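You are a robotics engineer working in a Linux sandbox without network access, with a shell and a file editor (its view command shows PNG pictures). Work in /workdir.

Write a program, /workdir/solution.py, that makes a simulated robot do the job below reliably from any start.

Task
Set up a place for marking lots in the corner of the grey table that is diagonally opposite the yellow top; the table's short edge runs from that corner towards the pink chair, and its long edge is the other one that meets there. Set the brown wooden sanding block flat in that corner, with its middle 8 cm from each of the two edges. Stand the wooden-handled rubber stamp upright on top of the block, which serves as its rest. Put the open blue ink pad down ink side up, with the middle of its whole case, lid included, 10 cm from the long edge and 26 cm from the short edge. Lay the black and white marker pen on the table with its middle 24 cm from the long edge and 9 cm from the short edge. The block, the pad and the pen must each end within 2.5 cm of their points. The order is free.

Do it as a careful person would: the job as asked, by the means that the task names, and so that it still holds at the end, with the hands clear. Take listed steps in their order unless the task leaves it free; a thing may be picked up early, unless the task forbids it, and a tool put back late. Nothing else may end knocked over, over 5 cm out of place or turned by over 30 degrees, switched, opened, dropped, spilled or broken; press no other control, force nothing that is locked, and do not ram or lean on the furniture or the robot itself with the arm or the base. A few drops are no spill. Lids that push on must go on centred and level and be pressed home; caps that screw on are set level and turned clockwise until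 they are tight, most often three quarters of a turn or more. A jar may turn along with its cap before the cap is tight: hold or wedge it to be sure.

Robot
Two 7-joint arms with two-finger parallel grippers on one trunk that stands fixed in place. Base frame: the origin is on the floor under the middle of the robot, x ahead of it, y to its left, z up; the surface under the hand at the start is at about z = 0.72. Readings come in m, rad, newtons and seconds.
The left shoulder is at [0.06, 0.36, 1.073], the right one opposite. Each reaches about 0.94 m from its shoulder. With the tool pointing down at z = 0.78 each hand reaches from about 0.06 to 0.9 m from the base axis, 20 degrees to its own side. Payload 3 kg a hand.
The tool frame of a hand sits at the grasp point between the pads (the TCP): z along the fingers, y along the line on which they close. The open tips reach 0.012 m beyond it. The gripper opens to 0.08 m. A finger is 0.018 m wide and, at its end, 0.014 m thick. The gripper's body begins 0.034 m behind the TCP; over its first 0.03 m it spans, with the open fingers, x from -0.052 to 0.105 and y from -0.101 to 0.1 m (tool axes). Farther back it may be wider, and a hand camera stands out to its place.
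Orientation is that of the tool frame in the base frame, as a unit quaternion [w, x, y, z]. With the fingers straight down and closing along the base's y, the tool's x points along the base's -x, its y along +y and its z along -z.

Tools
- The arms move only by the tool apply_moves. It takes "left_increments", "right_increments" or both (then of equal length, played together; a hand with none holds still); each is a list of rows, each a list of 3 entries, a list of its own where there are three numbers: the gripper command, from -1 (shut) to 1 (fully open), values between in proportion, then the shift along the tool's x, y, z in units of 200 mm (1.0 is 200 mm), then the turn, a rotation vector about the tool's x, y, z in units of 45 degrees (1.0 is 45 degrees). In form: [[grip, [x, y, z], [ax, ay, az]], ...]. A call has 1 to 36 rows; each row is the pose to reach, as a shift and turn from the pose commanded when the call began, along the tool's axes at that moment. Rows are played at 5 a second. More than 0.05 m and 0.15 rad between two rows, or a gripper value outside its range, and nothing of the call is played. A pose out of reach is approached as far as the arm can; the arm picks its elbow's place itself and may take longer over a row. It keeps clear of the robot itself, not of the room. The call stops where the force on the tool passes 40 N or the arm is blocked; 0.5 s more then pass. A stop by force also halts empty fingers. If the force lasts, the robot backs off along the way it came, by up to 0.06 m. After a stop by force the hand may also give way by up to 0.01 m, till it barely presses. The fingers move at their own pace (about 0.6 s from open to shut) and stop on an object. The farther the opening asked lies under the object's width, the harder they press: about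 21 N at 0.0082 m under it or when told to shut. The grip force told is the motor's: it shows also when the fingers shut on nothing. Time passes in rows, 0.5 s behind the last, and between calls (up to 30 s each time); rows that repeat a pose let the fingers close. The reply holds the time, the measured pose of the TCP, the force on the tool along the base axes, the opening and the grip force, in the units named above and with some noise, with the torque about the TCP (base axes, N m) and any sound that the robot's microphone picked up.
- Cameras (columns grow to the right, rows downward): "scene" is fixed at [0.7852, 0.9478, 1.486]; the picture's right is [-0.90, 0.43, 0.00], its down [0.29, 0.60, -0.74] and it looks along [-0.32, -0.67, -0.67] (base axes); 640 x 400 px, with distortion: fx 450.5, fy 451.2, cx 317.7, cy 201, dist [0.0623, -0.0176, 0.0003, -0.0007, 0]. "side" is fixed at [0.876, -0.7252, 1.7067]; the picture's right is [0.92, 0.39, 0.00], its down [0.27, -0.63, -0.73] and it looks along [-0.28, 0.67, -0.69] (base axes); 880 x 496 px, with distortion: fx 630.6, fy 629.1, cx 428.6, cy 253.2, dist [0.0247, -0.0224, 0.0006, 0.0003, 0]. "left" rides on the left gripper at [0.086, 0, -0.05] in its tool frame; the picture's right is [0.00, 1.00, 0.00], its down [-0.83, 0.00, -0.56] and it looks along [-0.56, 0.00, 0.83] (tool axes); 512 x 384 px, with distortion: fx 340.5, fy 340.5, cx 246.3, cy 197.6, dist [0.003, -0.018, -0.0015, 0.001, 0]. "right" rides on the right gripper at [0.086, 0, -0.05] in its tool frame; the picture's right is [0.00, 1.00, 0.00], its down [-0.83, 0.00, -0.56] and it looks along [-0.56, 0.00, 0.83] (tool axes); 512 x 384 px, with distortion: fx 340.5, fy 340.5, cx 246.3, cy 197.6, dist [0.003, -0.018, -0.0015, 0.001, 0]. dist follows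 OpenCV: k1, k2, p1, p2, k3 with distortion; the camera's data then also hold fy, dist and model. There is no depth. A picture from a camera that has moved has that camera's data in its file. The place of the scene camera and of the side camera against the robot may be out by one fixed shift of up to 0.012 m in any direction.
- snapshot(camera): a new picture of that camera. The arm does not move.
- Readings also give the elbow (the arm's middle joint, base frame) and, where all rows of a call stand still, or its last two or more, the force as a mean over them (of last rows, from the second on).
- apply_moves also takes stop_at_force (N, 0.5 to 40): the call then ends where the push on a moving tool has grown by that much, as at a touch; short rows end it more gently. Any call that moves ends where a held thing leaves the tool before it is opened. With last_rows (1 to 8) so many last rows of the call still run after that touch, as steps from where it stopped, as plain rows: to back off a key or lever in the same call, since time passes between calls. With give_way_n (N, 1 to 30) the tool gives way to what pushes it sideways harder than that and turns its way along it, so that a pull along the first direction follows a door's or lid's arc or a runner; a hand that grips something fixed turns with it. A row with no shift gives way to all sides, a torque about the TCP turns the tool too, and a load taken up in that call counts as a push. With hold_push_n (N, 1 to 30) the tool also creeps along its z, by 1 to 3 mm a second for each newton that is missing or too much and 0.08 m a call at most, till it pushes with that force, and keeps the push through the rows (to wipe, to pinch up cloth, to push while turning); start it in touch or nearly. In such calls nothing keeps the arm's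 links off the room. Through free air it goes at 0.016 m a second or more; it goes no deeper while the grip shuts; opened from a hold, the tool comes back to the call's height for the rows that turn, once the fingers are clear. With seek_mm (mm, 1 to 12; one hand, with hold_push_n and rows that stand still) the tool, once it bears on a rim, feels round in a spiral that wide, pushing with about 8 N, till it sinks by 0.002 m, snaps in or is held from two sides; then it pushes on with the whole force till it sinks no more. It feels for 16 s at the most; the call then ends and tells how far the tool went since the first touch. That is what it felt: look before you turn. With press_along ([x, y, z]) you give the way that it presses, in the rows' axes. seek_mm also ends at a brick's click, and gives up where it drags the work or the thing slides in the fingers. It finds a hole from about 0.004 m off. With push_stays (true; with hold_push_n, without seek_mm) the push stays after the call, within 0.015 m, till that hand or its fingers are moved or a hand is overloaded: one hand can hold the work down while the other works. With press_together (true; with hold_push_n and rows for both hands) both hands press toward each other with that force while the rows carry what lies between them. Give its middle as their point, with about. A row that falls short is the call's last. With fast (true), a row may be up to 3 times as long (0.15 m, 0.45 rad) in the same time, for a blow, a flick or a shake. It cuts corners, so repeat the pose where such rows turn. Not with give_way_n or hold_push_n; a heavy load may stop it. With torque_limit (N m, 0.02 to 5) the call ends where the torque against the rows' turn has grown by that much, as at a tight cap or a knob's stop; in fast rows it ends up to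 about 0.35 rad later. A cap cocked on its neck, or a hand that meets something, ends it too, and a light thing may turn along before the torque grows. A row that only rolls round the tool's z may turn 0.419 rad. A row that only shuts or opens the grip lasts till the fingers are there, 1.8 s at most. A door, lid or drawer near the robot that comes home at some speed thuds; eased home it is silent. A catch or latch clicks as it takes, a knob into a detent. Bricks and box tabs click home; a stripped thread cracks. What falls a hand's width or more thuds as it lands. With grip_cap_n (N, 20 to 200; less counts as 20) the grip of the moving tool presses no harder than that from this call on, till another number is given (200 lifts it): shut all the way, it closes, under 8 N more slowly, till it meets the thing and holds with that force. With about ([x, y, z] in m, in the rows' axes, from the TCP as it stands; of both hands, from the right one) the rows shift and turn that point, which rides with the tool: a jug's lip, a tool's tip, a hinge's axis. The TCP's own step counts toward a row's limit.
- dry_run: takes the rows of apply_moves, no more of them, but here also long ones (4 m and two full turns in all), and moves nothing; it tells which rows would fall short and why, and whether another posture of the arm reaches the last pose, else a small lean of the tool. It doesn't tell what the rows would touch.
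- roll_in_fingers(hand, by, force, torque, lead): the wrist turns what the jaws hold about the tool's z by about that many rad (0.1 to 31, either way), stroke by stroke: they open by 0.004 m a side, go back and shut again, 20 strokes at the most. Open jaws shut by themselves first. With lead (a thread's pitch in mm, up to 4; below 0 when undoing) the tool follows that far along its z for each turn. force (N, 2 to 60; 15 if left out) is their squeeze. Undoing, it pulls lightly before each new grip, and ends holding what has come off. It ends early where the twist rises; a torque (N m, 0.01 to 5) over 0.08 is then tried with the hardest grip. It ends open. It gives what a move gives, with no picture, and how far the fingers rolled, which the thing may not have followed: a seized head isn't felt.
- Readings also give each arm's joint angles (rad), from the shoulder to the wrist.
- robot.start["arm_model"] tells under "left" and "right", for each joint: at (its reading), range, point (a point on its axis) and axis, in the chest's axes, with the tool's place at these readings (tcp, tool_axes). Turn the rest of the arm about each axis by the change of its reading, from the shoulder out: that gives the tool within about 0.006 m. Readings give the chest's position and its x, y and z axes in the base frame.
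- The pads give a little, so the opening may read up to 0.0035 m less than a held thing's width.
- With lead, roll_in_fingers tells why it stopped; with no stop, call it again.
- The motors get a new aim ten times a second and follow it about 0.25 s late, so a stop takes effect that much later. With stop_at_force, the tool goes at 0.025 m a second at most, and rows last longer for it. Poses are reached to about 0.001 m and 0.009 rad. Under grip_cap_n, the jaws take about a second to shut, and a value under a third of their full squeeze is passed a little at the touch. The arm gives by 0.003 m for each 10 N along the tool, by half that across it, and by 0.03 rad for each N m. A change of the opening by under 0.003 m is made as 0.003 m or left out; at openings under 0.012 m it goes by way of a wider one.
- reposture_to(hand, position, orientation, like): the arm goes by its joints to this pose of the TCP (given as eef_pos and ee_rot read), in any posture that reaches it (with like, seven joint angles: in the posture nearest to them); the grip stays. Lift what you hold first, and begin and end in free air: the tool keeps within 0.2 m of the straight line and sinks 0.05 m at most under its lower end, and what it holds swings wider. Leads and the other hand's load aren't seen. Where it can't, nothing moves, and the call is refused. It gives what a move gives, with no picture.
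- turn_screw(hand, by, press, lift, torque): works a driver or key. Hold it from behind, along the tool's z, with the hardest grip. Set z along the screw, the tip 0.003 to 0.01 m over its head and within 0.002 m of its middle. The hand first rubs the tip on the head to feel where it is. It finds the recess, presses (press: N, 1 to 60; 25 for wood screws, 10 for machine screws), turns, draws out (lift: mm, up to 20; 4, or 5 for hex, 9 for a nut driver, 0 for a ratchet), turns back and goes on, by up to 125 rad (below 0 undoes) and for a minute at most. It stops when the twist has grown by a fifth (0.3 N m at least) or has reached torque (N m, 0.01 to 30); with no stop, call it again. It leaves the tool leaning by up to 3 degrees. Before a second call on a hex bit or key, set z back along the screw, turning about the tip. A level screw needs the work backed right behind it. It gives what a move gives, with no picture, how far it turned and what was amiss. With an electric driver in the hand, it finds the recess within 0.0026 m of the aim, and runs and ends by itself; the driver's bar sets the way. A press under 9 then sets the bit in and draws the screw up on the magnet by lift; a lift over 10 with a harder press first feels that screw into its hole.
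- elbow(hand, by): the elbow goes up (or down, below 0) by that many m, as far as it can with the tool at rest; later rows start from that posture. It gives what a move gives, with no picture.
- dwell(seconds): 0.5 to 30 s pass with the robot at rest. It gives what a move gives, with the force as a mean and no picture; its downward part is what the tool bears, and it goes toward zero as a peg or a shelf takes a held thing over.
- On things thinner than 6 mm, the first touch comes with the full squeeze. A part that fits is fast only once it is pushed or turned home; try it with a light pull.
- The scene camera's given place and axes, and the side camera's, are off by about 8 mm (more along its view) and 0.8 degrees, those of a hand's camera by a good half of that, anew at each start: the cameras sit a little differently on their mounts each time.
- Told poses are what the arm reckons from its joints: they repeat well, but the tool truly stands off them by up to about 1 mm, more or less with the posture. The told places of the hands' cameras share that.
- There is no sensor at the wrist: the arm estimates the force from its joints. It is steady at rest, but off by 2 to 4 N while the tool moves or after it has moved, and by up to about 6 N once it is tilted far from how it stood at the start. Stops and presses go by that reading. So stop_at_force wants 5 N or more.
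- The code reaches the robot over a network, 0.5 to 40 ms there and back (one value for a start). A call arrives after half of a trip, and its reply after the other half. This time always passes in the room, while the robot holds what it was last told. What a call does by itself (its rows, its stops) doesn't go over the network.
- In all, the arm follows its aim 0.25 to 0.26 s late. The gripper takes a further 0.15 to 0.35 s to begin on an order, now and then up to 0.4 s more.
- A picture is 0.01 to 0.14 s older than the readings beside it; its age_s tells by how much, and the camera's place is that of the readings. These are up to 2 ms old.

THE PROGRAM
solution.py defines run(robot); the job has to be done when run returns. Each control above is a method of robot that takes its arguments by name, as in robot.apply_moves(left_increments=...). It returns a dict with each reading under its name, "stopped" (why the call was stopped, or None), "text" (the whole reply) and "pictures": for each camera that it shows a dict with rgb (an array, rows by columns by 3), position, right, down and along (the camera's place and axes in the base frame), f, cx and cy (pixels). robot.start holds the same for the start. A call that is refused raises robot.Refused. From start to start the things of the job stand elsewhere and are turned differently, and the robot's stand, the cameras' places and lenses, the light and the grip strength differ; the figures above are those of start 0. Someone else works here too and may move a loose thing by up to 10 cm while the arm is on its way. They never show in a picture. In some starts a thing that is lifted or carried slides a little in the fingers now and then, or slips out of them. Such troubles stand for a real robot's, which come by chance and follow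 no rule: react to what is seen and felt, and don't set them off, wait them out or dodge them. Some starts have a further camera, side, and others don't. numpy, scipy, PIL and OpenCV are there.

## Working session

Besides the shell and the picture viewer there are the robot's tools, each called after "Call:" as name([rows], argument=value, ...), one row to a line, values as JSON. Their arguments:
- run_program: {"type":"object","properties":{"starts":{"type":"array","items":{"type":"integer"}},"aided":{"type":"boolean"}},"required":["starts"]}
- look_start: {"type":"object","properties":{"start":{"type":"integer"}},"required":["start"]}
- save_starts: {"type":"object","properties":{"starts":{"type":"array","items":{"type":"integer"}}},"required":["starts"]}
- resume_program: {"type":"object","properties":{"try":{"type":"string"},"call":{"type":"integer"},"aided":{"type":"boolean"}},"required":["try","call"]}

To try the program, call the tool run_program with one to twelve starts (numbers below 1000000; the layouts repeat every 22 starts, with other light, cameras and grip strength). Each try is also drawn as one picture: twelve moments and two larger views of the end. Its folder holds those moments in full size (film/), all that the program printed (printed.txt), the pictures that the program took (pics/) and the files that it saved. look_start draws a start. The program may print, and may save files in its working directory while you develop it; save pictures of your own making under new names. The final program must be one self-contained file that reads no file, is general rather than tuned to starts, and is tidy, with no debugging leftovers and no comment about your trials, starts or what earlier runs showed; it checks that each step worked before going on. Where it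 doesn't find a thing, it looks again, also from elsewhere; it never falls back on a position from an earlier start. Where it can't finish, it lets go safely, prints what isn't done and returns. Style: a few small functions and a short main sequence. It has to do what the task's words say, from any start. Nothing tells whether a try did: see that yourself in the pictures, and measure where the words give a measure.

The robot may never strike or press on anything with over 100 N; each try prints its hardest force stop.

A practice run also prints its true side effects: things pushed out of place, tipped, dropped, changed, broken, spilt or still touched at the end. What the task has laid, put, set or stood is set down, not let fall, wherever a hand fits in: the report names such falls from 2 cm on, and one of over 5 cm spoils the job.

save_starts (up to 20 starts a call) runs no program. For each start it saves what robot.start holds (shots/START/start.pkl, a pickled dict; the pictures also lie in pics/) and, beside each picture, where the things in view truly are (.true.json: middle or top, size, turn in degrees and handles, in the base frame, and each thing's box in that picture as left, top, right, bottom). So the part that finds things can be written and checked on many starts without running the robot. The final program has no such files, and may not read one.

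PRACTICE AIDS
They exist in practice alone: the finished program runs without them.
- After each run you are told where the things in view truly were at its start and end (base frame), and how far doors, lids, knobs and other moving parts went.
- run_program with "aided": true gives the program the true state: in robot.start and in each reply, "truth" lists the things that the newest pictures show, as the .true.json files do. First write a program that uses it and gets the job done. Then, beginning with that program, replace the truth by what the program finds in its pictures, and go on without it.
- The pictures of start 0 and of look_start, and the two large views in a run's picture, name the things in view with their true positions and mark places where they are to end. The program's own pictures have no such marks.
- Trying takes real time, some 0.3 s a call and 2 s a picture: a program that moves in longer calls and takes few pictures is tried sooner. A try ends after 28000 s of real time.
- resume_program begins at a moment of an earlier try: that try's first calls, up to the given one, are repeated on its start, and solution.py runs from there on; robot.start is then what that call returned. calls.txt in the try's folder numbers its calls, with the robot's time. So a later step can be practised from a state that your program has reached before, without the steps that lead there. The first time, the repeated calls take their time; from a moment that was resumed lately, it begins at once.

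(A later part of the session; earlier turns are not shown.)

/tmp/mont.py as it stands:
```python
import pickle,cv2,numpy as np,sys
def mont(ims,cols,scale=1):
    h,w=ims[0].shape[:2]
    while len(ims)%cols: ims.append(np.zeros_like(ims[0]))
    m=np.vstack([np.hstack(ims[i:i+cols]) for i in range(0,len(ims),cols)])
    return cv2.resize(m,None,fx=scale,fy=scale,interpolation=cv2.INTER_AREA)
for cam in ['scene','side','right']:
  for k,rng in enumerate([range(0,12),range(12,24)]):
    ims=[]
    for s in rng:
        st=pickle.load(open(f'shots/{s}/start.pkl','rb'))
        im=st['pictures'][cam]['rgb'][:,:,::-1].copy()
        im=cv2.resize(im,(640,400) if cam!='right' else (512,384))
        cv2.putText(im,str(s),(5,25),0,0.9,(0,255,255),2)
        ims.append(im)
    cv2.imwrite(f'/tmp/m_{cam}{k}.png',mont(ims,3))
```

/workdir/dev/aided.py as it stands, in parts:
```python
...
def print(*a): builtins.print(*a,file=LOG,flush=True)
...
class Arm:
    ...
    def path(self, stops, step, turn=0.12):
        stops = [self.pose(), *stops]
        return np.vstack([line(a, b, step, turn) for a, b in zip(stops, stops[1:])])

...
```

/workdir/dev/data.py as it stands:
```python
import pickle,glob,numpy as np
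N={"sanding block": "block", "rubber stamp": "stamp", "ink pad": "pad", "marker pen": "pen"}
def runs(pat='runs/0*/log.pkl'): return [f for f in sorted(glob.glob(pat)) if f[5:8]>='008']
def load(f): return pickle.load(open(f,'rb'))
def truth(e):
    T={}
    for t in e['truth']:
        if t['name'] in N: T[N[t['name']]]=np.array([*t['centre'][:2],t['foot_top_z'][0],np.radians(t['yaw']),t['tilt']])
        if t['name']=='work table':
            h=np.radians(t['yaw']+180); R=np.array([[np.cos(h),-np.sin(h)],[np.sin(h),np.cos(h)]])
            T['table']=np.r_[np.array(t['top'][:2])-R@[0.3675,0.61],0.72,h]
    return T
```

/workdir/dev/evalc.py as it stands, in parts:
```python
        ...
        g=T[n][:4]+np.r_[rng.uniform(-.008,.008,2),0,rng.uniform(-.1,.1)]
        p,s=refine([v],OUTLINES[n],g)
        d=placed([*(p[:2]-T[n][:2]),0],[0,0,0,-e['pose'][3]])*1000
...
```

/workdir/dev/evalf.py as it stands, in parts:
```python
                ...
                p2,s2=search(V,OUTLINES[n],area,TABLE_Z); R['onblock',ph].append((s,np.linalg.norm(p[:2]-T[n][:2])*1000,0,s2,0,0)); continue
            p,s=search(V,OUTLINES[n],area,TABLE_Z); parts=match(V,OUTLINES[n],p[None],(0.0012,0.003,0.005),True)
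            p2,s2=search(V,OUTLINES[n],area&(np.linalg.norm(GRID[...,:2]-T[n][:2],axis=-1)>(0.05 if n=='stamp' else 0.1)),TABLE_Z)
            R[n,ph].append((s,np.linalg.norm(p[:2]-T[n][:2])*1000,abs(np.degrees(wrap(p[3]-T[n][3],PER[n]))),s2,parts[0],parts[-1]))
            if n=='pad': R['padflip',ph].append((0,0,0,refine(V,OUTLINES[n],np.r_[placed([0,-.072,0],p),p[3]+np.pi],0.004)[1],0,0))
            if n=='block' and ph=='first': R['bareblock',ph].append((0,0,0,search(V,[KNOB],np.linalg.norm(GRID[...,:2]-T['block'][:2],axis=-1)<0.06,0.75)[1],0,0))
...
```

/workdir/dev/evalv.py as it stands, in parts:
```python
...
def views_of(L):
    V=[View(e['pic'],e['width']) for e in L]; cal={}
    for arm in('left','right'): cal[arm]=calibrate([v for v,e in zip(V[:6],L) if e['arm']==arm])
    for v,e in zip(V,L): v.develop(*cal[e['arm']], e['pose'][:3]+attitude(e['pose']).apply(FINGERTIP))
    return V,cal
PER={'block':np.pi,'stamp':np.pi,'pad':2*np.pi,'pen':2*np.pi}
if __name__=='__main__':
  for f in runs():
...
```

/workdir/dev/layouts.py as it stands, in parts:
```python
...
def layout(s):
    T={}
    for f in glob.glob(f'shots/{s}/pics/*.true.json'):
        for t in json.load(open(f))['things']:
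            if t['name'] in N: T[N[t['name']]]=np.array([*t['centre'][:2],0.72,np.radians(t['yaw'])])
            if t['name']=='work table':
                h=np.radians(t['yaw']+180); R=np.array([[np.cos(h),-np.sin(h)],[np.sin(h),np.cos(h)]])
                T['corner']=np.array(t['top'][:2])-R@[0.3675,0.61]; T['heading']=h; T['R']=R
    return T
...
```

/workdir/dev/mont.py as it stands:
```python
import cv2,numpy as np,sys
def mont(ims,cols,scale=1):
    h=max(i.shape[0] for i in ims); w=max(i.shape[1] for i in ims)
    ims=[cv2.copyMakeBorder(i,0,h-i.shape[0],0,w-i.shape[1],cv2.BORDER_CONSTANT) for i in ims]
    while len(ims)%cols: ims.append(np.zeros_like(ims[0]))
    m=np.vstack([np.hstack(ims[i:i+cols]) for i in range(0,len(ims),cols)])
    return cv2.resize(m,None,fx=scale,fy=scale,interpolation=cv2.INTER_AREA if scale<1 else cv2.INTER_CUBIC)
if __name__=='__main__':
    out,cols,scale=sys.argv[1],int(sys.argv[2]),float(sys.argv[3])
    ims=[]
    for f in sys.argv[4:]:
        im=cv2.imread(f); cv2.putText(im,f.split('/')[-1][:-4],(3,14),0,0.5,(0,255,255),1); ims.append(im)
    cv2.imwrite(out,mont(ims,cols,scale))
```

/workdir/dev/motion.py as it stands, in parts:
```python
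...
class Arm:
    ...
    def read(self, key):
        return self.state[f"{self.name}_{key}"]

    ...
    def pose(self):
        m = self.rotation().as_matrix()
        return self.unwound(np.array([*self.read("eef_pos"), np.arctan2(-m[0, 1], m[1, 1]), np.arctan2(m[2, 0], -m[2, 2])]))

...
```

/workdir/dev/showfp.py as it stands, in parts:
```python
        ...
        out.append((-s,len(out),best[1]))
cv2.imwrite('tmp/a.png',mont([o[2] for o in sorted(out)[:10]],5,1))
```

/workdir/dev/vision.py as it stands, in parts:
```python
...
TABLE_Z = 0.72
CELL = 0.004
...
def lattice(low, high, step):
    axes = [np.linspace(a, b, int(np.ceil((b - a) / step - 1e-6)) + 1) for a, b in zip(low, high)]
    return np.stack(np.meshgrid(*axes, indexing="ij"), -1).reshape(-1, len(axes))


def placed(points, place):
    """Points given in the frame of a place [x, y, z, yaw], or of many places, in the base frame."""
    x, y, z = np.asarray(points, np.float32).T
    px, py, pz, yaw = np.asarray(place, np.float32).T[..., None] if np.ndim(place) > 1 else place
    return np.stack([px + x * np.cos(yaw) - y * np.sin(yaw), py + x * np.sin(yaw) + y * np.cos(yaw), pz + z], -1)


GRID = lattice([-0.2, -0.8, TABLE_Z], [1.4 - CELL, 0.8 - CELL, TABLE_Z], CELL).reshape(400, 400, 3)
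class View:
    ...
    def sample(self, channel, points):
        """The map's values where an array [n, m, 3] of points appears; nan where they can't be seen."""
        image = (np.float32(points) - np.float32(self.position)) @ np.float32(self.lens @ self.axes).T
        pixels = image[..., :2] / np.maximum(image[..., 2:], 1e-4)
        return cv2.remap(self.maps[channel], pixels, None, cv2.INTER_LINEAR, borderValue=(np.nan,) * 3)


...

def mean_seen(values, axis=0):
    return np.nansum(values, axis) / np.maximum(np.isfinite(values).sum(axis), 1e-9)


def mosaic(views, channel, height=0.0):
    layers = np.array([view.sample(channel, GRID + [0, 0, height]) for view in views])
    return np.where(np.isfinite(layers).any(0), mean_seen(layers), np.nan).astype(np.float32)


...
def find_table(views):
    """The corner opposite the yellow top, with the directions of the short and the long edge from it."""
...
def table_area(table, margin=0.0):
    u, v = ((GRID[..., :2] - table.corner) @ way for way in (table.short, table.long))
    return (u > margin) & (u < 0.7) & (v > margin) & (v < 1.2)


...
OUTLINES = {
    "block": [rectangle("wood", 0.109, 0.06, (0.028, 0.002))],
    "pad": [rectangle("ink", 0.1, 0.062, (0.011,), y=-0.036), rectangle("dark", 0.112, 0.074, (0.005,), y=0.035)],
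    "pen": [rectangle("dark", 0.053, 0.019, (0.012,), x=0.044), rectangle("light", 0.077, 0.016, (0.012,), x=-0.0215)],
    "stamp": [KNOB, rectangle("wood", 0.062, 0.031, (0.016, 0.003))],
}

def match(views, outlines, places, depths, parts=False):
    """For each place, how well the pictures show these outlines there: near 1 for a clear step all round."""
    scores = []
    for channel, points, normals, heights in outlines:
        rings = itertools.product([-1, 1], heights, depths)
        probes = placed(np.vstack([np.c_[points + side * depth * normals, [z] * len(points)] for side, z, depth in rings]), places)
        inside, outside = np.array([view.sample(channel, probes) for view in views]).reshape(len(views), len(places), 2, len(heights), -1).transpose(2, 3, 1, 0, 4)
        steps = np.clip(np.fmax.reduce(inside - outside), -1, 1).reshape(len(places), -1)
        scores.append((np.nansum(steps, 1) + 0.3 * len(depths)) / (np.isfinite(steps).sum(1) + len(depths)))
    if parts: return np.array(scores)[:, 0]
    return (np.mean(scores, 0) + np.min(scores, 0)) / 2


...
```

View /workdir/start0/pics/000_side.png

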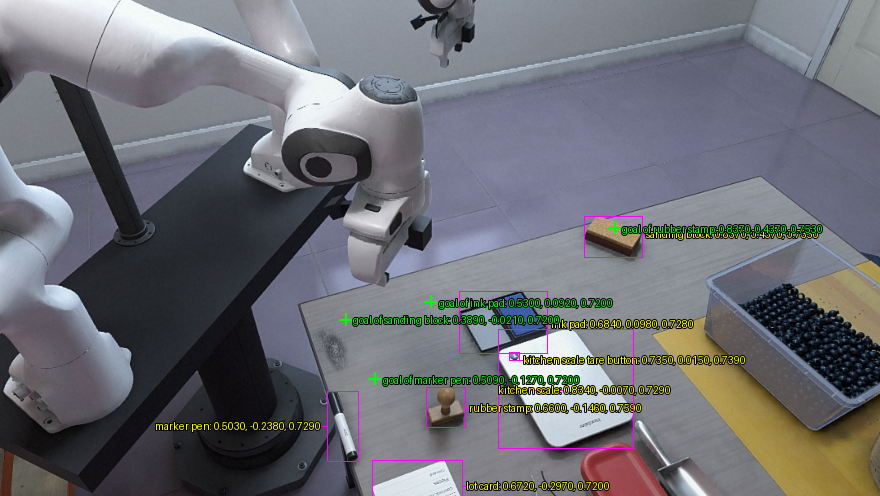

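View /workdir/start0/pics/000_scene.png

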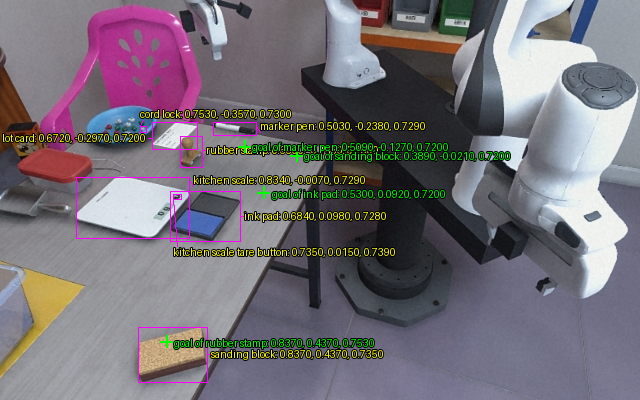

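```bash
cd /workdir; grep -H "seen" runs/0{08,09,10}*/log.txt | grep -v "after" | cut -c1-170 | head -40; cat runs/014_start6/solution.py | tail -30
```

```text
runs/008_start0/log.txt:   seen carried stamp block [ 0.389 -0.022  0.72   2.356] -> [0.321 0.017 0.72  2.548] tilt 0 86.5
runs/008_start0/log.txt:   seen carried stamp stamp [ 0.66  -0.146  0.741 -2.426] -> [ 0.394 -0.024  0.735  2.339] tilt 11 86.5
runs/008_start18/log.txt:   seen hover block block [0.863 0.258 0.72  2.967] -> [0.831 0.302 0.72  2.985] tilt 0 38.0
runs/008_start5/log.txt:   seen hover block block [0.95  0.361 0.72  2.967] -> [1.014 0.344 0.72  2.967] tilt 0 42.7
runs/009_start20/log.txt:   seen above stamp stamp [ 0.394 -0.071  0.718  0.908] -> [ 0.394 -0.071  0.718  0.908] tilt 48 107.5
runs/009_start20/log.txt:   seen hover stamp stamp [ 0.394 -0.071  0.718  0.908] -> [ 0.394 -0.071  0.718  0.908] tilt 48 113.1
runs/009_start20/log.txt:   seen near stamp stamp [ 0.394 -0.071  0.718  0.908] -> [ 0.394 -0.071  0.718  0.908] tilt 48 115.0
runs/009_start20/log.txt:   seen down stamp stamp [ 0.394 -0.071  0.718  0.908] -> [ 0.394 -0.071  0.718  0.908] tilt 48 117.8
runs/010_start12/log.txt:   seen hover block block [0.916 0.363 0.72  2.967] -> [0.914 0.419 0.72  3.002] tilt 0 44.3
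runs/010_start3/log.txt:   seen near block block [0.798 0.349 0.72  2.967] -> [0.746 0.322 0.72  2.985] tilt 0 51.2
runs/010_start6/log.txt:   seen above pad stamp [ 0.289 -0.187 -0.001  0.332] -> [ 0.289 -0.187 -0.001  0.332] tilt 89 138.4
runs/010_start6/log.txt:   seen hover pad stamp [ 0.289 -0.187 -0.001  0.332] -> [ 0.289 -0.187 -0.001  0.332] tilt 89 145.1
runs/010_start6/log.txt:   seen near pad stamp [ 0.289 -0.187 -0.001  0.332] -> [ 0.289 -0.187 -0.001  0.332] tilt 89 148.1
runs/010_start6/log.txt:   seen down pad stamp [ 0.289 -0.187 -0.001  0.332] -> [ 0.289 -0.187 -0.001  0.332] tilt 89 149.8
runs/010_start6/log.txt:   seen above pad stamp [ 0.289 -0.187 -0.001  0.332] -> [ 0.289 -0.187 -0.001  0.332] tilt 89 169.8
runs/010_start6/log.txt:   seen hover pad stamp [ 0.289 -0.187 -0.001  0.332] -> [ 0.289 -0.187 -0.001  0.332] tilt 89 176.5
runs/010_start6/log.txt:   seen near pad pad [0.51  0.039 0.72  2.374] -> [ 0.504 -0.026  0.72   2.391] tilt 0 179.4
runs/010_start6/log.txt:   seen near pad stamp [ 0.289 -0.187 -0.001  0.332] -> [ 0.289 -0.187 -0.001  0.332] tilt 89 179.4
runs/010_start6/log.txt:   seen above pad stamp [ 0.289 -0.187 -0.001  0.332] -> [ 0.289 -0.187 -0.001  0.332] tilt 89 192.4
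runs/010_start6/log.txt:   seen hover pad stamp [ 0.289 -0.187 -0.001  0.332] -> [ 0.289 -0.187 -0.001  0.332] tilt 89 199.2
runs/010_start6/log.txt:   seen near pad stamp [ 0.289 -0.187 -0.001  0.332] -> [ 0.289 -0.187 -0.001  0.332] tilt 89 202.1
runs/010_start6/log.txt:   seen down pad stamp [ 0.289 -0.187 -0.001  0.332] -> [ 0.289 -0.187 -0.001  0.332] tilt 89 203.8
runs/010_start6/log.txt:   seen above pen stamp [ 0.289 -0.187 -0.001  0.332] -> [ 0.289 -0.187 -0.001  0.332] tilt 89 224.6
runs/010_start6/log.txt:   seen hover pen stamp [ 0.289 -0.187 -0.001  0.332] -> [ 0.289 -0.187 -0.001  0.332] tilt 89 231.4
runs/010_start6/log.txt:   seen near pen stamp [ 0.289 -0.187 -0.001  0.332] -> [ 0.289 -0.187 -0.001  0.332] tilt 89 234.1
runs/010_start6/log.txt:   seen down pen stamp [ 0.289 -0.187 -0.001  0.332] -> [ 0.289 -0.187 -0.001  0.332] tilt 89 236.0
runs/010_start6/log.txt:   seen survey stamp [ 0.289 -0.187 -0.001  0.332] -> [ 0.289 -0.187 -0.001  0.332] tilt 89 257.3
runs/010_start6/log.txt:   seen survey stamp [ 0.289 -0.187 -0.001  0.332] -> [ 0.289 -0.187 -0.001  0.332] tilt 89 259.1
runs/010_start6/log.txt:   seen survey stamp [ 0.289 -0.187 -0.001  0.332] -> [ 0.289 -0.187 -0.001  0.332] tilt 89 260.8
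runs/010_start6/log.txt:   seen survey stamp [ 0.289 -0.187 -0.001  0.332] -> [ 0.289 -0.187 -0.001  0.332] tilt 89 269.8
runs/010_start6/log.txt:   seen survey stamp [ 0.289 -0.187 -0.001  0.332] -> [ 0.289 -0.187 -0.001  0.332] tilt 89 271.5
runs/010_start6/log.txt:   seen survey stamp [ 0.289 -0.187 -0.001  0.332] -> [ 0.289 -0.187 -0.001  0.332] tilt 89 273.2
runs/010_start8/log.txt:   seen hover block block [0.909 0.329 0.72  2.967] -> [0.932 0.261 0.72  2.967] tilt 0 47.1
        if cost == np.inf:
            break
        way = route(name, grip, np.r_[start[:3], pick[3] - grip.turn], np.r_[goal[:3], put[3] - grip.turn], relief, vias)
        if arm.can_follow([*arm.arc(high(pick)), pick, *way[::4], put, high(put)]):
            log("plan", name, arm.name, "cost %.2f" % cost, np.round(grip.at, 3), "tilt", np.degrees(grip.tilt).round(), pick.round(3), put.round(3), "lift %.3f" % (way[:, 2].max() - pick[2]), len(way))
            return Plan(name, arm, grip, way, put)

ELBOWS=[]
def log(*a): pass
def swing(arm, pose):
    az = arm.polar(pose)[1]
    like = [-arm.side * az, 0.3, 0, 1.8, 0, 1.0, arm.side * (pose[3] - az)]
    t = arm.state["clock"]
    try:
        arm.state = arm.robot.reposture_to(hand=arm.name, position=pose[:3].tolist(), orientation=np.roll(attitude(pose).as_quat(), 1).tolist(), like=like)
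    except arm.robot.Refused as e:
        print("refused", pose, str(e)[:200]); return
    print(arm.name[0], pose.round(2), np.round(arm.read("joint angles"),1), np.round(arm.read("elbow"),2), "%.4f %.3f"%(np.abs(arm.pose()-pose)[:3].max(),np.abs(arm.pose()-pose)[3:].max()), round(arm.state["clock"],1), arm.state["stopped"] or "")
def run(robot):
    L, R = Arm(robot, "left", 1), Arm(robot, "right", -1)
    for arm in (L, R): swing(arm, np.array([0.565, 0.6*arm.side, 1.04, 0, 0]))
    for arm in (L, R):
        for x, y, z, tilt in [(0.66, 0.27, 1.08, 5), (0.44, 0.18, 1.12, 25)]:
            swing(arm, np.array([x, y * arm.side, z, 0, np.radians(tilt)]))
        if arm is L:
            for p in ([0.92,0.35,0.96,-3.316,0.7],[0.896,0.349,0.96,-0.175,-0.35],[0.29,-0.29,0.96,0,0],[0.35,-0.06,0.96,-2.3,0.7],[0.35,-0.06,0.96,0.785,0]): swing(arm, np.array(p))
        else:
            for p in ([0.29,-0.29,0.96,0,0.26],[0.72,-0.18,0.96,2.4,0],[0.45,-0.27,0.96,-1.2,0]): swing(arm, np.array(p))
        swing(arm, np.array([0.565, 0.6*arm.side, 1.04, 0, 0]))
    print(arm.state["text"][-350:])
```

```bash
cd /workdir; cp dev/vision.py dev/vision_v1.py
python - <<'E'
import re
s=open('dev/vision.py').read()
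a=s.index('def match('); 
s=s[:a]+'''def match(views, outlines, places, depths, unseen, parts=False):
    """For each place, how well the pictures show these outlines there: near 1 for a clear step all round."""
    scores = []
    for channel, points, normals, heights in outlines:
        rings = itertools.product([-1, 1], heights, depths)
        probes = placed(np.vstack([np.c_[points + side * depth * normals, [z] * len(points)] for side, z, depth in rings]), places)
        values = np.array([view.sample(channel, probes) for view in views]).reshape(len(views), len(places), 2, len(heights), -1)
        steps = np.clip(np.fmax.reduce(values[:, :, 0] - values[:, :, 1], axis=2), -1, 1)
        scores.append(mean_seen(steps, unseen).mean(1))
    if parts: return np.array(scores)[:, 0]
    return (np.mean(scores, 0) + np.min(scores, 0)) / 2

PRIOR = 3
def refine(views, outlines, guess, unseen=0.0):
    place, depths = guess, (0.0012, 0.003, 0.005)
    for span in 0.008 / 2 ** np.arange(5):
        places = place + lattice([-1, -1, 0, -1], [1, 1, 0, 1], 0.5) * [span, span, 0, 16 * span]
        scores = match(views, outlines, places, depths, unseen) - PRIOR * np.linalg.norm(places[:, :2] - guess[:2], axis=1)
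        place = places[scores.argmax()]
    return place, scores.max()


def search(views, outlines, area, z):
    """The best place for the outlines among the cells of the area, for a thing that stands at height z."""
    first = outlines[0]
    layer = np.nan_to_num(mosaic(views, first.channel, z + first.heights[0] - TABLE_Z))
    scale = np.ptp(first.points, axis=0).min() / CELL / 3
    blobs = np.where(area, cv2.GaussianBlur(layer, (0, 0), scale) - cv2.GaussianBlur(layer, (0, 0), 2 * scale), -9)[::2, ::2]
    seeds = GRID[::2, ::2].reshape(-1, 3)[np.argsort(-blobs, axis=None)[:120]]
    places = []
    for yaw in np.radians(np.arange(0, 360, 10)):
        middles = seeds - placed([*first.points.mean(0), TABLE_Z - z], [0, 0, 0, yaw])
        places.append(np.c_[middles, np.full(len(seeds), yaw)])
    places = np.vstack(places)
    best = places[np.argsort(-match(views, outlines, places, (0.006,), 0.0))[:4]]
    return max((refine(views, outlines, place) for place in best), key=lambda found: found[1])
'''
s=s.replace('''def mean_seen(values, axis=0):
    return np.nansum(values, axis) / np.maximum(np.isfinite(values).sum(axis), 1e-9)
''','''def mean_seen(values, unseen):
    count = np.isfinite(values).sum(0)
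    return np.where(count > 0, np.nansum(values, 0) / np.maximum(count, 1), unseen).astype(np.float32)
''')
s=s.replace('''    layers = np.array([view.sample(channel, GRID + [0, 0, height]) for view in views])
    return np.where(np.isfinite(layers).any(0), mean_seen(layers), np.nan).astype(np.float32)
''','''    return mean_seen(np.array([view.sample(channel, GRID + [0, 0, height]) for view in views]), np.nan)
''')
open('dev/vision.py','w').write(s)
s=open('dev/evalf.py').read().replace("(0.0012,0.003,0.005),True)","(0.0012,0.003,0.005),0,True)").replace("p[3]+np.pi],0.004)","p[3]+np.pi])")
open('dev/evalf.py','w').write(s)
s=open('dev/evalc.py').read().replace("OUTLINES[n],g)","OUTLINES[n],g,0.4)").replace(",0,0])\n",",0,0],0.4)\n")
open('dev/evalc.py','w').write(s)
E
(python dev/evalf.py 2>&1 | grep -v Warn > tmp/f.txt &  python dev/evalc.py 2>&1 | tail -21 > tmp/c.txt; wait); cat tmp/f.txt tmp/c.txt
```

```text
bareblock first 18 score [0. 0.] err [0. 0.] yaw 0.0 false [0.45 0.47] parts [0. 0.]
block     first 18 score [0.61 0.82] err [ 3.1 16.8] yaw 3.0 false [0.27 0.32] parts [0.62 0.62]
block     last  18 score [0.49 0.71] err [ 3.1 25.8] yaw 5.0 false [0.24 0.31] parts [0.5 0.5]
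onblock   last  15 score [0.28 0.44] err [53.2 58.7] yaw 0.0 false [0.27 0.42] parts [0. 0.]
pad       first 18 score [0.41 0.52] err [2.5 5.2] yaw 2.0 false [0.09 0.14] parts [0.47 0.4 ]
pad       last  18 score [0.44 0.54] err [2.8 5.7] yaw 2.0 false [0.09 0.12] parts [0.5  0.38]
padflip   first 18 score [0. 0.] err [0. 0.] yaw 0.0 false [0.31 0.44] parts [0. 0.]
padflip   last  18 score [0. 0.] err [0. 0.] yaw 0.0 false [0.31 0.38] parts [0. 0.]
pen       first 18 score [0.73 0.91] err [3.1 8.3] yaw 1.0 false [0.46 0.5 ] parts [0.69 0.91]
pen       last  18 score [0.71 0.92] err [2.6 7.5] yaw 2.0 false [0.46 0.53] parts [0.65 0.91]
stamp     first 18 score [0.53 0.58] err [2.8 4.8] yaw 6.0 false [0.33 0.37] parts [0.47 0.57]
stamp     last  2 score [0.59 0.6 ] err [3.2 4.5] yaw 2.0 false [0.24 0.31] parts [0.57 0.65]
table     first 18 score [0. 0.] err [2.6 6.9] yaw 0.0 false [0. 0.] parts [0. 0.]
table     last  18 score [0. 0.] err [2.6 6.1] yaw 0.0 false [0. 0.] parts [0. 0.]
219.8,316.4,0.087 257.7,315.1,0.092 | 246.7,318.5,0.096 256.6,292.7,0.099 | 243.8,311.7,0.093 237.8,300.9,0.096 | 245.2,318.0,0.092 250.5,330.1,0.078 | 259.1,313.9,0.096 237.6,301.9,0.093 | 222.9,300.0,0.107 235.0,287.1,0.097 | 243.8,311.7,0.093 237.8,300.9,0.096 | 263.4,292.8,0.103 243.1,299.4,0.095 | 259.1,313.9,0.096 237.6,302.0,0.093 | 260.0,295.4,0.103 254.0,310.1,0.100 | 240.5,310.8,0.100 221.3,314.3,0.093 | 239.3,314.2,0.093 236.1,309.5,0.087 | 250.8,331.3,0.095 238.6,306.3,0.096 | 257.4,301.2,0.089 244.7,293.4,0.093 | 257.0,308.3,0.090 241.7,305.2,0.103 | 257.8,320.9,0.087 242.5,326.4,0.100 | 253.1,301.2,0.094 232.7,308.1,0.090 | 214.2,309.5,0.098 234.4,316.4,0.102 | 
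block above n=25 x -0.2±1.6 [ 2.8] y -0.4±1.2 [ 2.3] yaw -0.0±0.4 [ 1.2] score [0.62 0.73 0.92] off [0.21 0.57]
block after n=19 x  0.3±0.9 [ 1.8] y -0.3±0.6 [ 1.3] yaw  0.2±0.4 [ 1.0] score [0.79 0.89 0.97] off [0.19 0.64]
block down  n=20 x -0.4±2.5 [10.6] y  1.5±12.7 [19.0] yaw  0.7±4.2 [10.3] score [0.2  0.22 0.34] off [0.27 0.32]
block hover n=23 x -0.1±1.3 [ 4.2] y -0.1±0.7 [ 1.2] yaw  0.1±0.5 [ 1.1] score [0.74 0.79 0.96] off [0.32 0.64]
block near  n=21 x -0.6±2.3 [ 7.7] y -0.0±0.6 [ 1.4] yaw  0.0±0.5 [ 1.3] score [0.59 0.78 0.8 ] off [0.27 0.61]
pad   above n=21 x -0.2±1.3 [ 3.0] y  1.3±1.4 [ 4.5] yaw -0.1±0.4 [ 0.9] score [0.71 0.73 0.85] off [0.22 0.51]
pad   after n=20 x -0.3±1.0 [ 2.7] y  0.4±0.9 [ 2.2] yaw -0.2±0.4 [ 1.0] score [0.67 0.74 0.85] off [0.18 0.45]
pad   down  n=20 x -0.5±1.3 [ 2.7] y -0.6±2.2 [ 9.6] yaw  0.3±2.9 [12.8] score [0.21 0.52 0.57] off [0.33 0.48]
pad   hover n=21 x -0.1±0.8 [ 2.9] y  0.4±1.2 [ 3.4] yaw -0.2±0.6 [ 1.8] score [0.64 0.71 0.85] off [0.16 0.49]
pad   near  n=20 x -0.9±1.5 [ 7.0] y  0.3±0.8 [ 1.8] yaw -0.3±0.7 [ 1.5] score [0.18 0.61 0.67] off [0.24 0.46]
pen   above n=19 x  0.1±1.5 [ 3.3] y -1.1±1.4 [ 4.2] yaw  0.4±0.7 [ 1.7] score [0.82 0.87 0.89] off [0.14 0.32]
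pen   after n=19 x  1.0±0.7 [ 2.3] y -1.9±0.6 [ 3.1] yaw  0.3±0.5 [ 1.5] score [0.9  0.93 0.94] off [0.23 0.47]
pen   down  n=19 x  0.9±1.8 [ 4.5] y -0.8±0.5 [ 1.4] yaw  0.8±1.0 [ 2.4] score [0.55 0.6  0.65] off [0.35 0.42]
pen   hover n=19 x  1.0±1.1 [ 2.5] y -1.8±0.8 [ 3.1] yaw  0.2±0.4 [ 0.8] score [0.9  0.92 0.94] off [0.17 0.4 ]
pen   near  n=19 x  0.7±1.2 [ 3.2] y -1.3±0.7 [ 2.6] yaw  0.3±0.7 [ 1.7] score [0.79 0.88 0.91] off [0.3  0.46]
stamp above n=20 x  2.0±2.2 [ 4.9] y -0.2±0.8 [ 1.8] yaw -0.4±3.0 [ 8.1] score [0.6  0.61 0.66] off [0.01 0.15]
stamp after n= 2 x  0.3±2.5 [ 2.8] y -0.3±0.7 [ 1.1] yaw  0.8±3.2 [ 4.0] score [0.63 0.64 0.65] off [0.24 0.27]
stamp down  n=20 x -0.5±2.6 [ 7.2] y  0.4±0.6 [ 1.3] yaw -0.2±2.9 [ 9.0] score [0.51 0.55 0.6 ] off [0.24 0.41]
stamp hover n=20 x -1.6±1.5 [ 4.1] y  0.1±0.6 [ 1.1] yaw  0.0±2.1 [ 5.8] score [0.65 0.68 0.71] off [0.02 0.3 ]
stamp near  n=20 x -1.6±1.0 [ 3.5] y  0.2±0.7 [ 1.5] yaw  0.1±2.8 [ 6.8] score [0.69 0.71 0.75] off [0.09 0.26]
```

```bash
cd /workdir; cat > dev/show2.py <<'E'
from evalv import *
import vision
from mont import mont
def proj(v,P):
    im=(P-v.position)@(v.lens@v.axes).T; return im[:,:2]/im[:,2:]
def crop(v,e,n,p,t,r=70,txt=''):
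    im=cv2.undistort(e['pic']['rgb'],v.lens,np.array(e['pic']['dist']))[:,:,::-1].copy()
    c=proj(v,t[None,:3]+[0,0,.015])[0]; S=280/(2*r)
    M=np.array([[S,0,140-S*c[0]],[0,S,140-S*c[1]]]); im=cv2.warpAffine(im,M,(280,280),flags=cv2.INTER_CUBIC)
    for pl,col in((t,(0,255,0)),(p,(0,0,255))):
        for o in OUTLINES[n]:
            for q in proj(v,placed(np.c_[o.points,[o.heights[0]]*len(o.points)],pl[:4])): cv2.circle(im,tuple(int(x) for x in (M@[*q,1])),1,col,-1)
    cv2.putText(im,txt,(3,14),0,.5,(0,255,255),1); return im,(0<c[0]<512 and 0<c[1]<384)
if __name__=='__main__':
  ims=[]
  for f in runs():
    L0=load(f)
    for ph,L in (('first',L0[:6]),('last',L0[-6:])):
        V,cal=views_of(L); T={}
        for e in L: T.update(truth(e))
        vision.PRIOR=0
        p,s=search(V,OUTLINES['block'],table_area(find_table(V),-0.01),TABLE_Z); err=np.linalg.norm(p[:2]-T['block'][:2])
        if err>0.0075:
            print(f,ph,s,err)
            for v,e in zip(V,L):
                im,ok=crop(v,e,'block',p,T['block'],txt=f[5:-8]+ph)
                if ok: ims.append(im)
    L=[e for i,e in enumerate(L0) if i<6 or e['tag']=='near pad']; V,cal=views_of(L); vision.PRIOR=3
    for v,e in zip(V[6:],L[6:]):
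        T=truth(e); p,s=refine([v],OUTLINES['pad'],T['pad'][:4],0.4)
        if s<0.5: print(f,s,match([v],OUTLINES['pad'],p[None],(0.0012,0.003,0.005),.4,True)); ims.append(crop(v,e,'pad',p,T['pad'],r=256)[0])
  cv2.imwrite('tmp/a.png',mont(ims,5))
E
python dev/show2.py 2>&1 | grep -v Warn
```

```text
runs/008_start18/log.pkl last 0.6263008713722229 0.00784617741323757
runs/008_start5/log.pkl last 0.5040189027786255 0.02530069169014958
runs/009_start20/log.pkl first 0.6225516200065613 0.017089836160712513
runs/009_start7/log.pkl 0.18523604965711726 [0.08402813 0.58970624]
runs/010_start6/log.pkl 0.43656117248535165 [0.57145226 0.39259747]
```

View /workdir/tmp/a.png

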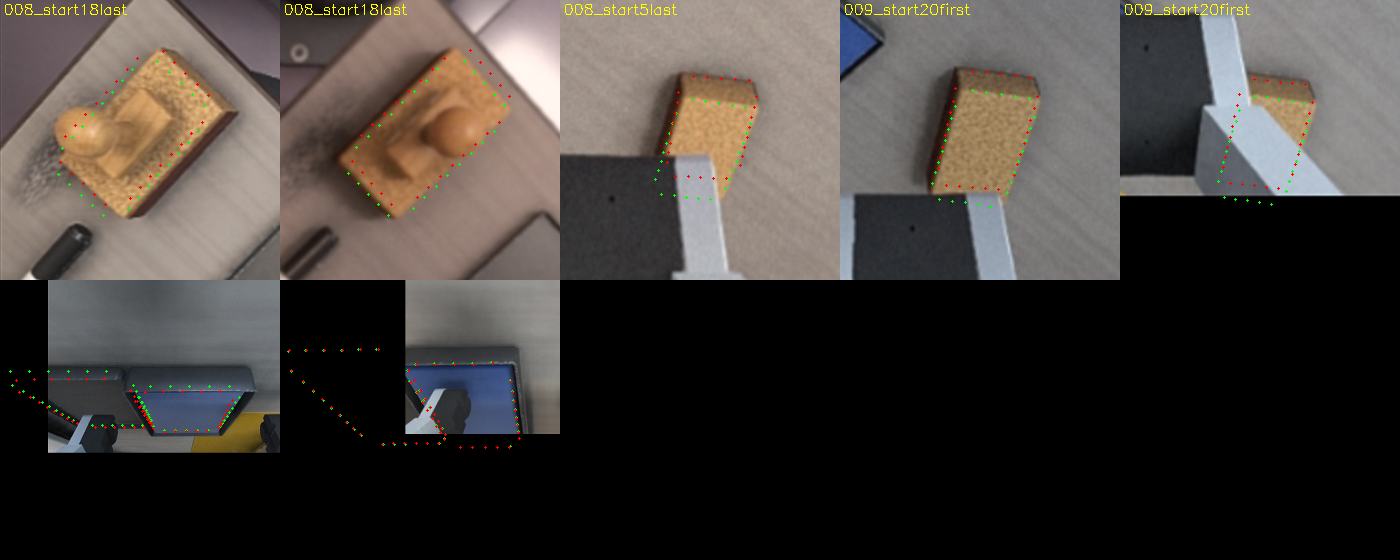

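```bash
cd /workdir; cat dev/layouts.py; cat > dev/cover.py <<'E'
import sys,json,glob; sys.path.insert(0,'dev')
from vision import *
from data import *
from mont import mont
def attitude(pose): return Rotation.from_euler("ZY", [pose[3], np.pi + pose[4]])
def seen(pose,P):
    R=attitude(pose); c=np.array(pose[:3])+R.apply([.086,0,-.05]); ax=R.apply([[0,1,0],[-.83,0,-.56],[-.56,0,.83]])
    q=(P-c)@ax.T; u=340.5*q[...,0]/q[...,2]+246; v=340.5*q[...,1]/q[...,2]+198
    return (q[...,2]>0)&(u>15)&(u<497)&(v>15)&(v<369)&~((v>280)&(abs(u-246)<150))&(np.linalg.norm(P-c,axis=-1)<0.68)
P={}
for s in range(22):
    T={}
    for f in glob.glob(f'shots/{s}/pics/*.true.json'):
        j=json.load(open(f)); j=j if isinstance(j,list) else j.get('things',j)
        T.update(truth({'truth':j}))
    P[s]=T
def draw(spots):
    n=sum(seen([x,y*sd,z,np.radians(yaw)*sd,np.radians(t)],GRID).astype(int) for x,y,z,yaw,t in spots for sd in(1,-1))
    im=np.uint8(np.clip(n,0,4)*60)[...,None].repeat(3,2).copy(); im=cv2.resize(im,None,fx=2,fy=2,interpolation=0)
    px=lambda p:(int((p[1]+.8)/.002),int((p[0]+.2)/.002))
    for T in P.values():
        for k,c in dict(block=(0,140,255),pad=(255,0,0),pen=(0,0,255),stamp=(0,255,0)).items():
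            if k in T: cv2.circle(im,px(T[k]),4,c,-1)
        if 'table' in T: cv2.polylines(im,[np.int32([px(p) for p in placed([[.735,0,0],[0,0,0],[0,1.22,0]],T['table'])])],0,(255,0,255))
    return im[100:720]
A=[(0.70,0.30,1.10,0,0),(0.56,0.24,1.12,0,12),(0.42,0.18,1.12,0,25)]
B=[(0.70,0.48,1.06,25,0),(0.50,0.44,1.10,0,15),(0.55,0.1,1.10,-30,10),(0.33,0.3,1.1,-40,25)]
cv2.imwrite('tmp/a.png',mont([draw(A),draw(B)],2,0.9))
E
python dev/cover.py
```

```text
import json,glob,numpy as np,pickle
N={"sanding block": "block", "rubber stamp": "stamp", "ink pad": "pad", "marker pen": "pen"}
def layout(s):
    T={}
    for f in glob.glob(f'shots/{s}/pics/*.true.json'):
        for t in json.load(open(f))['things']:
            if t['name'] in N: T[N[t['name']]]=np.array([*t['centre'][:2],0.72,np.radians(t['yaw'])])
            if t['name']=='work table':
                h=np.radians(t['yaw']+180); R=np.array([[np.cos(h),-np.sin(h)],[np.sin(h),np.cos(h)]])
                T['corner']=np.array(t['top'][:2])-R@[0.3675,0.61]; T['heading']=h; T['R']=R
    return T
if __name__=='__main__':
  for s in range(22):
    T=layout(s); st=pickle.load(open(f'shots/{s}/start.pkl','rb'))
    o=f"{s:2d} c={T['corner'].round(2)}"
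    for n in N.values():
        if n in T:
            uv=(T[n][:2]-T['corner'])@T['R']
            o+=f" |{n[:3]} ({T[n][0]:.2f},{T[n][1]:5.2f}) uv({uv[0]:.2f},{uv[1]:.2f}) {np.degrees(T[n][3]):4.0f}"
        else: o+=f" |{n} ?"
    print(o, np.round(st['left_eef_pos'],2), np.round(st['right_eef_pos'],2))
```

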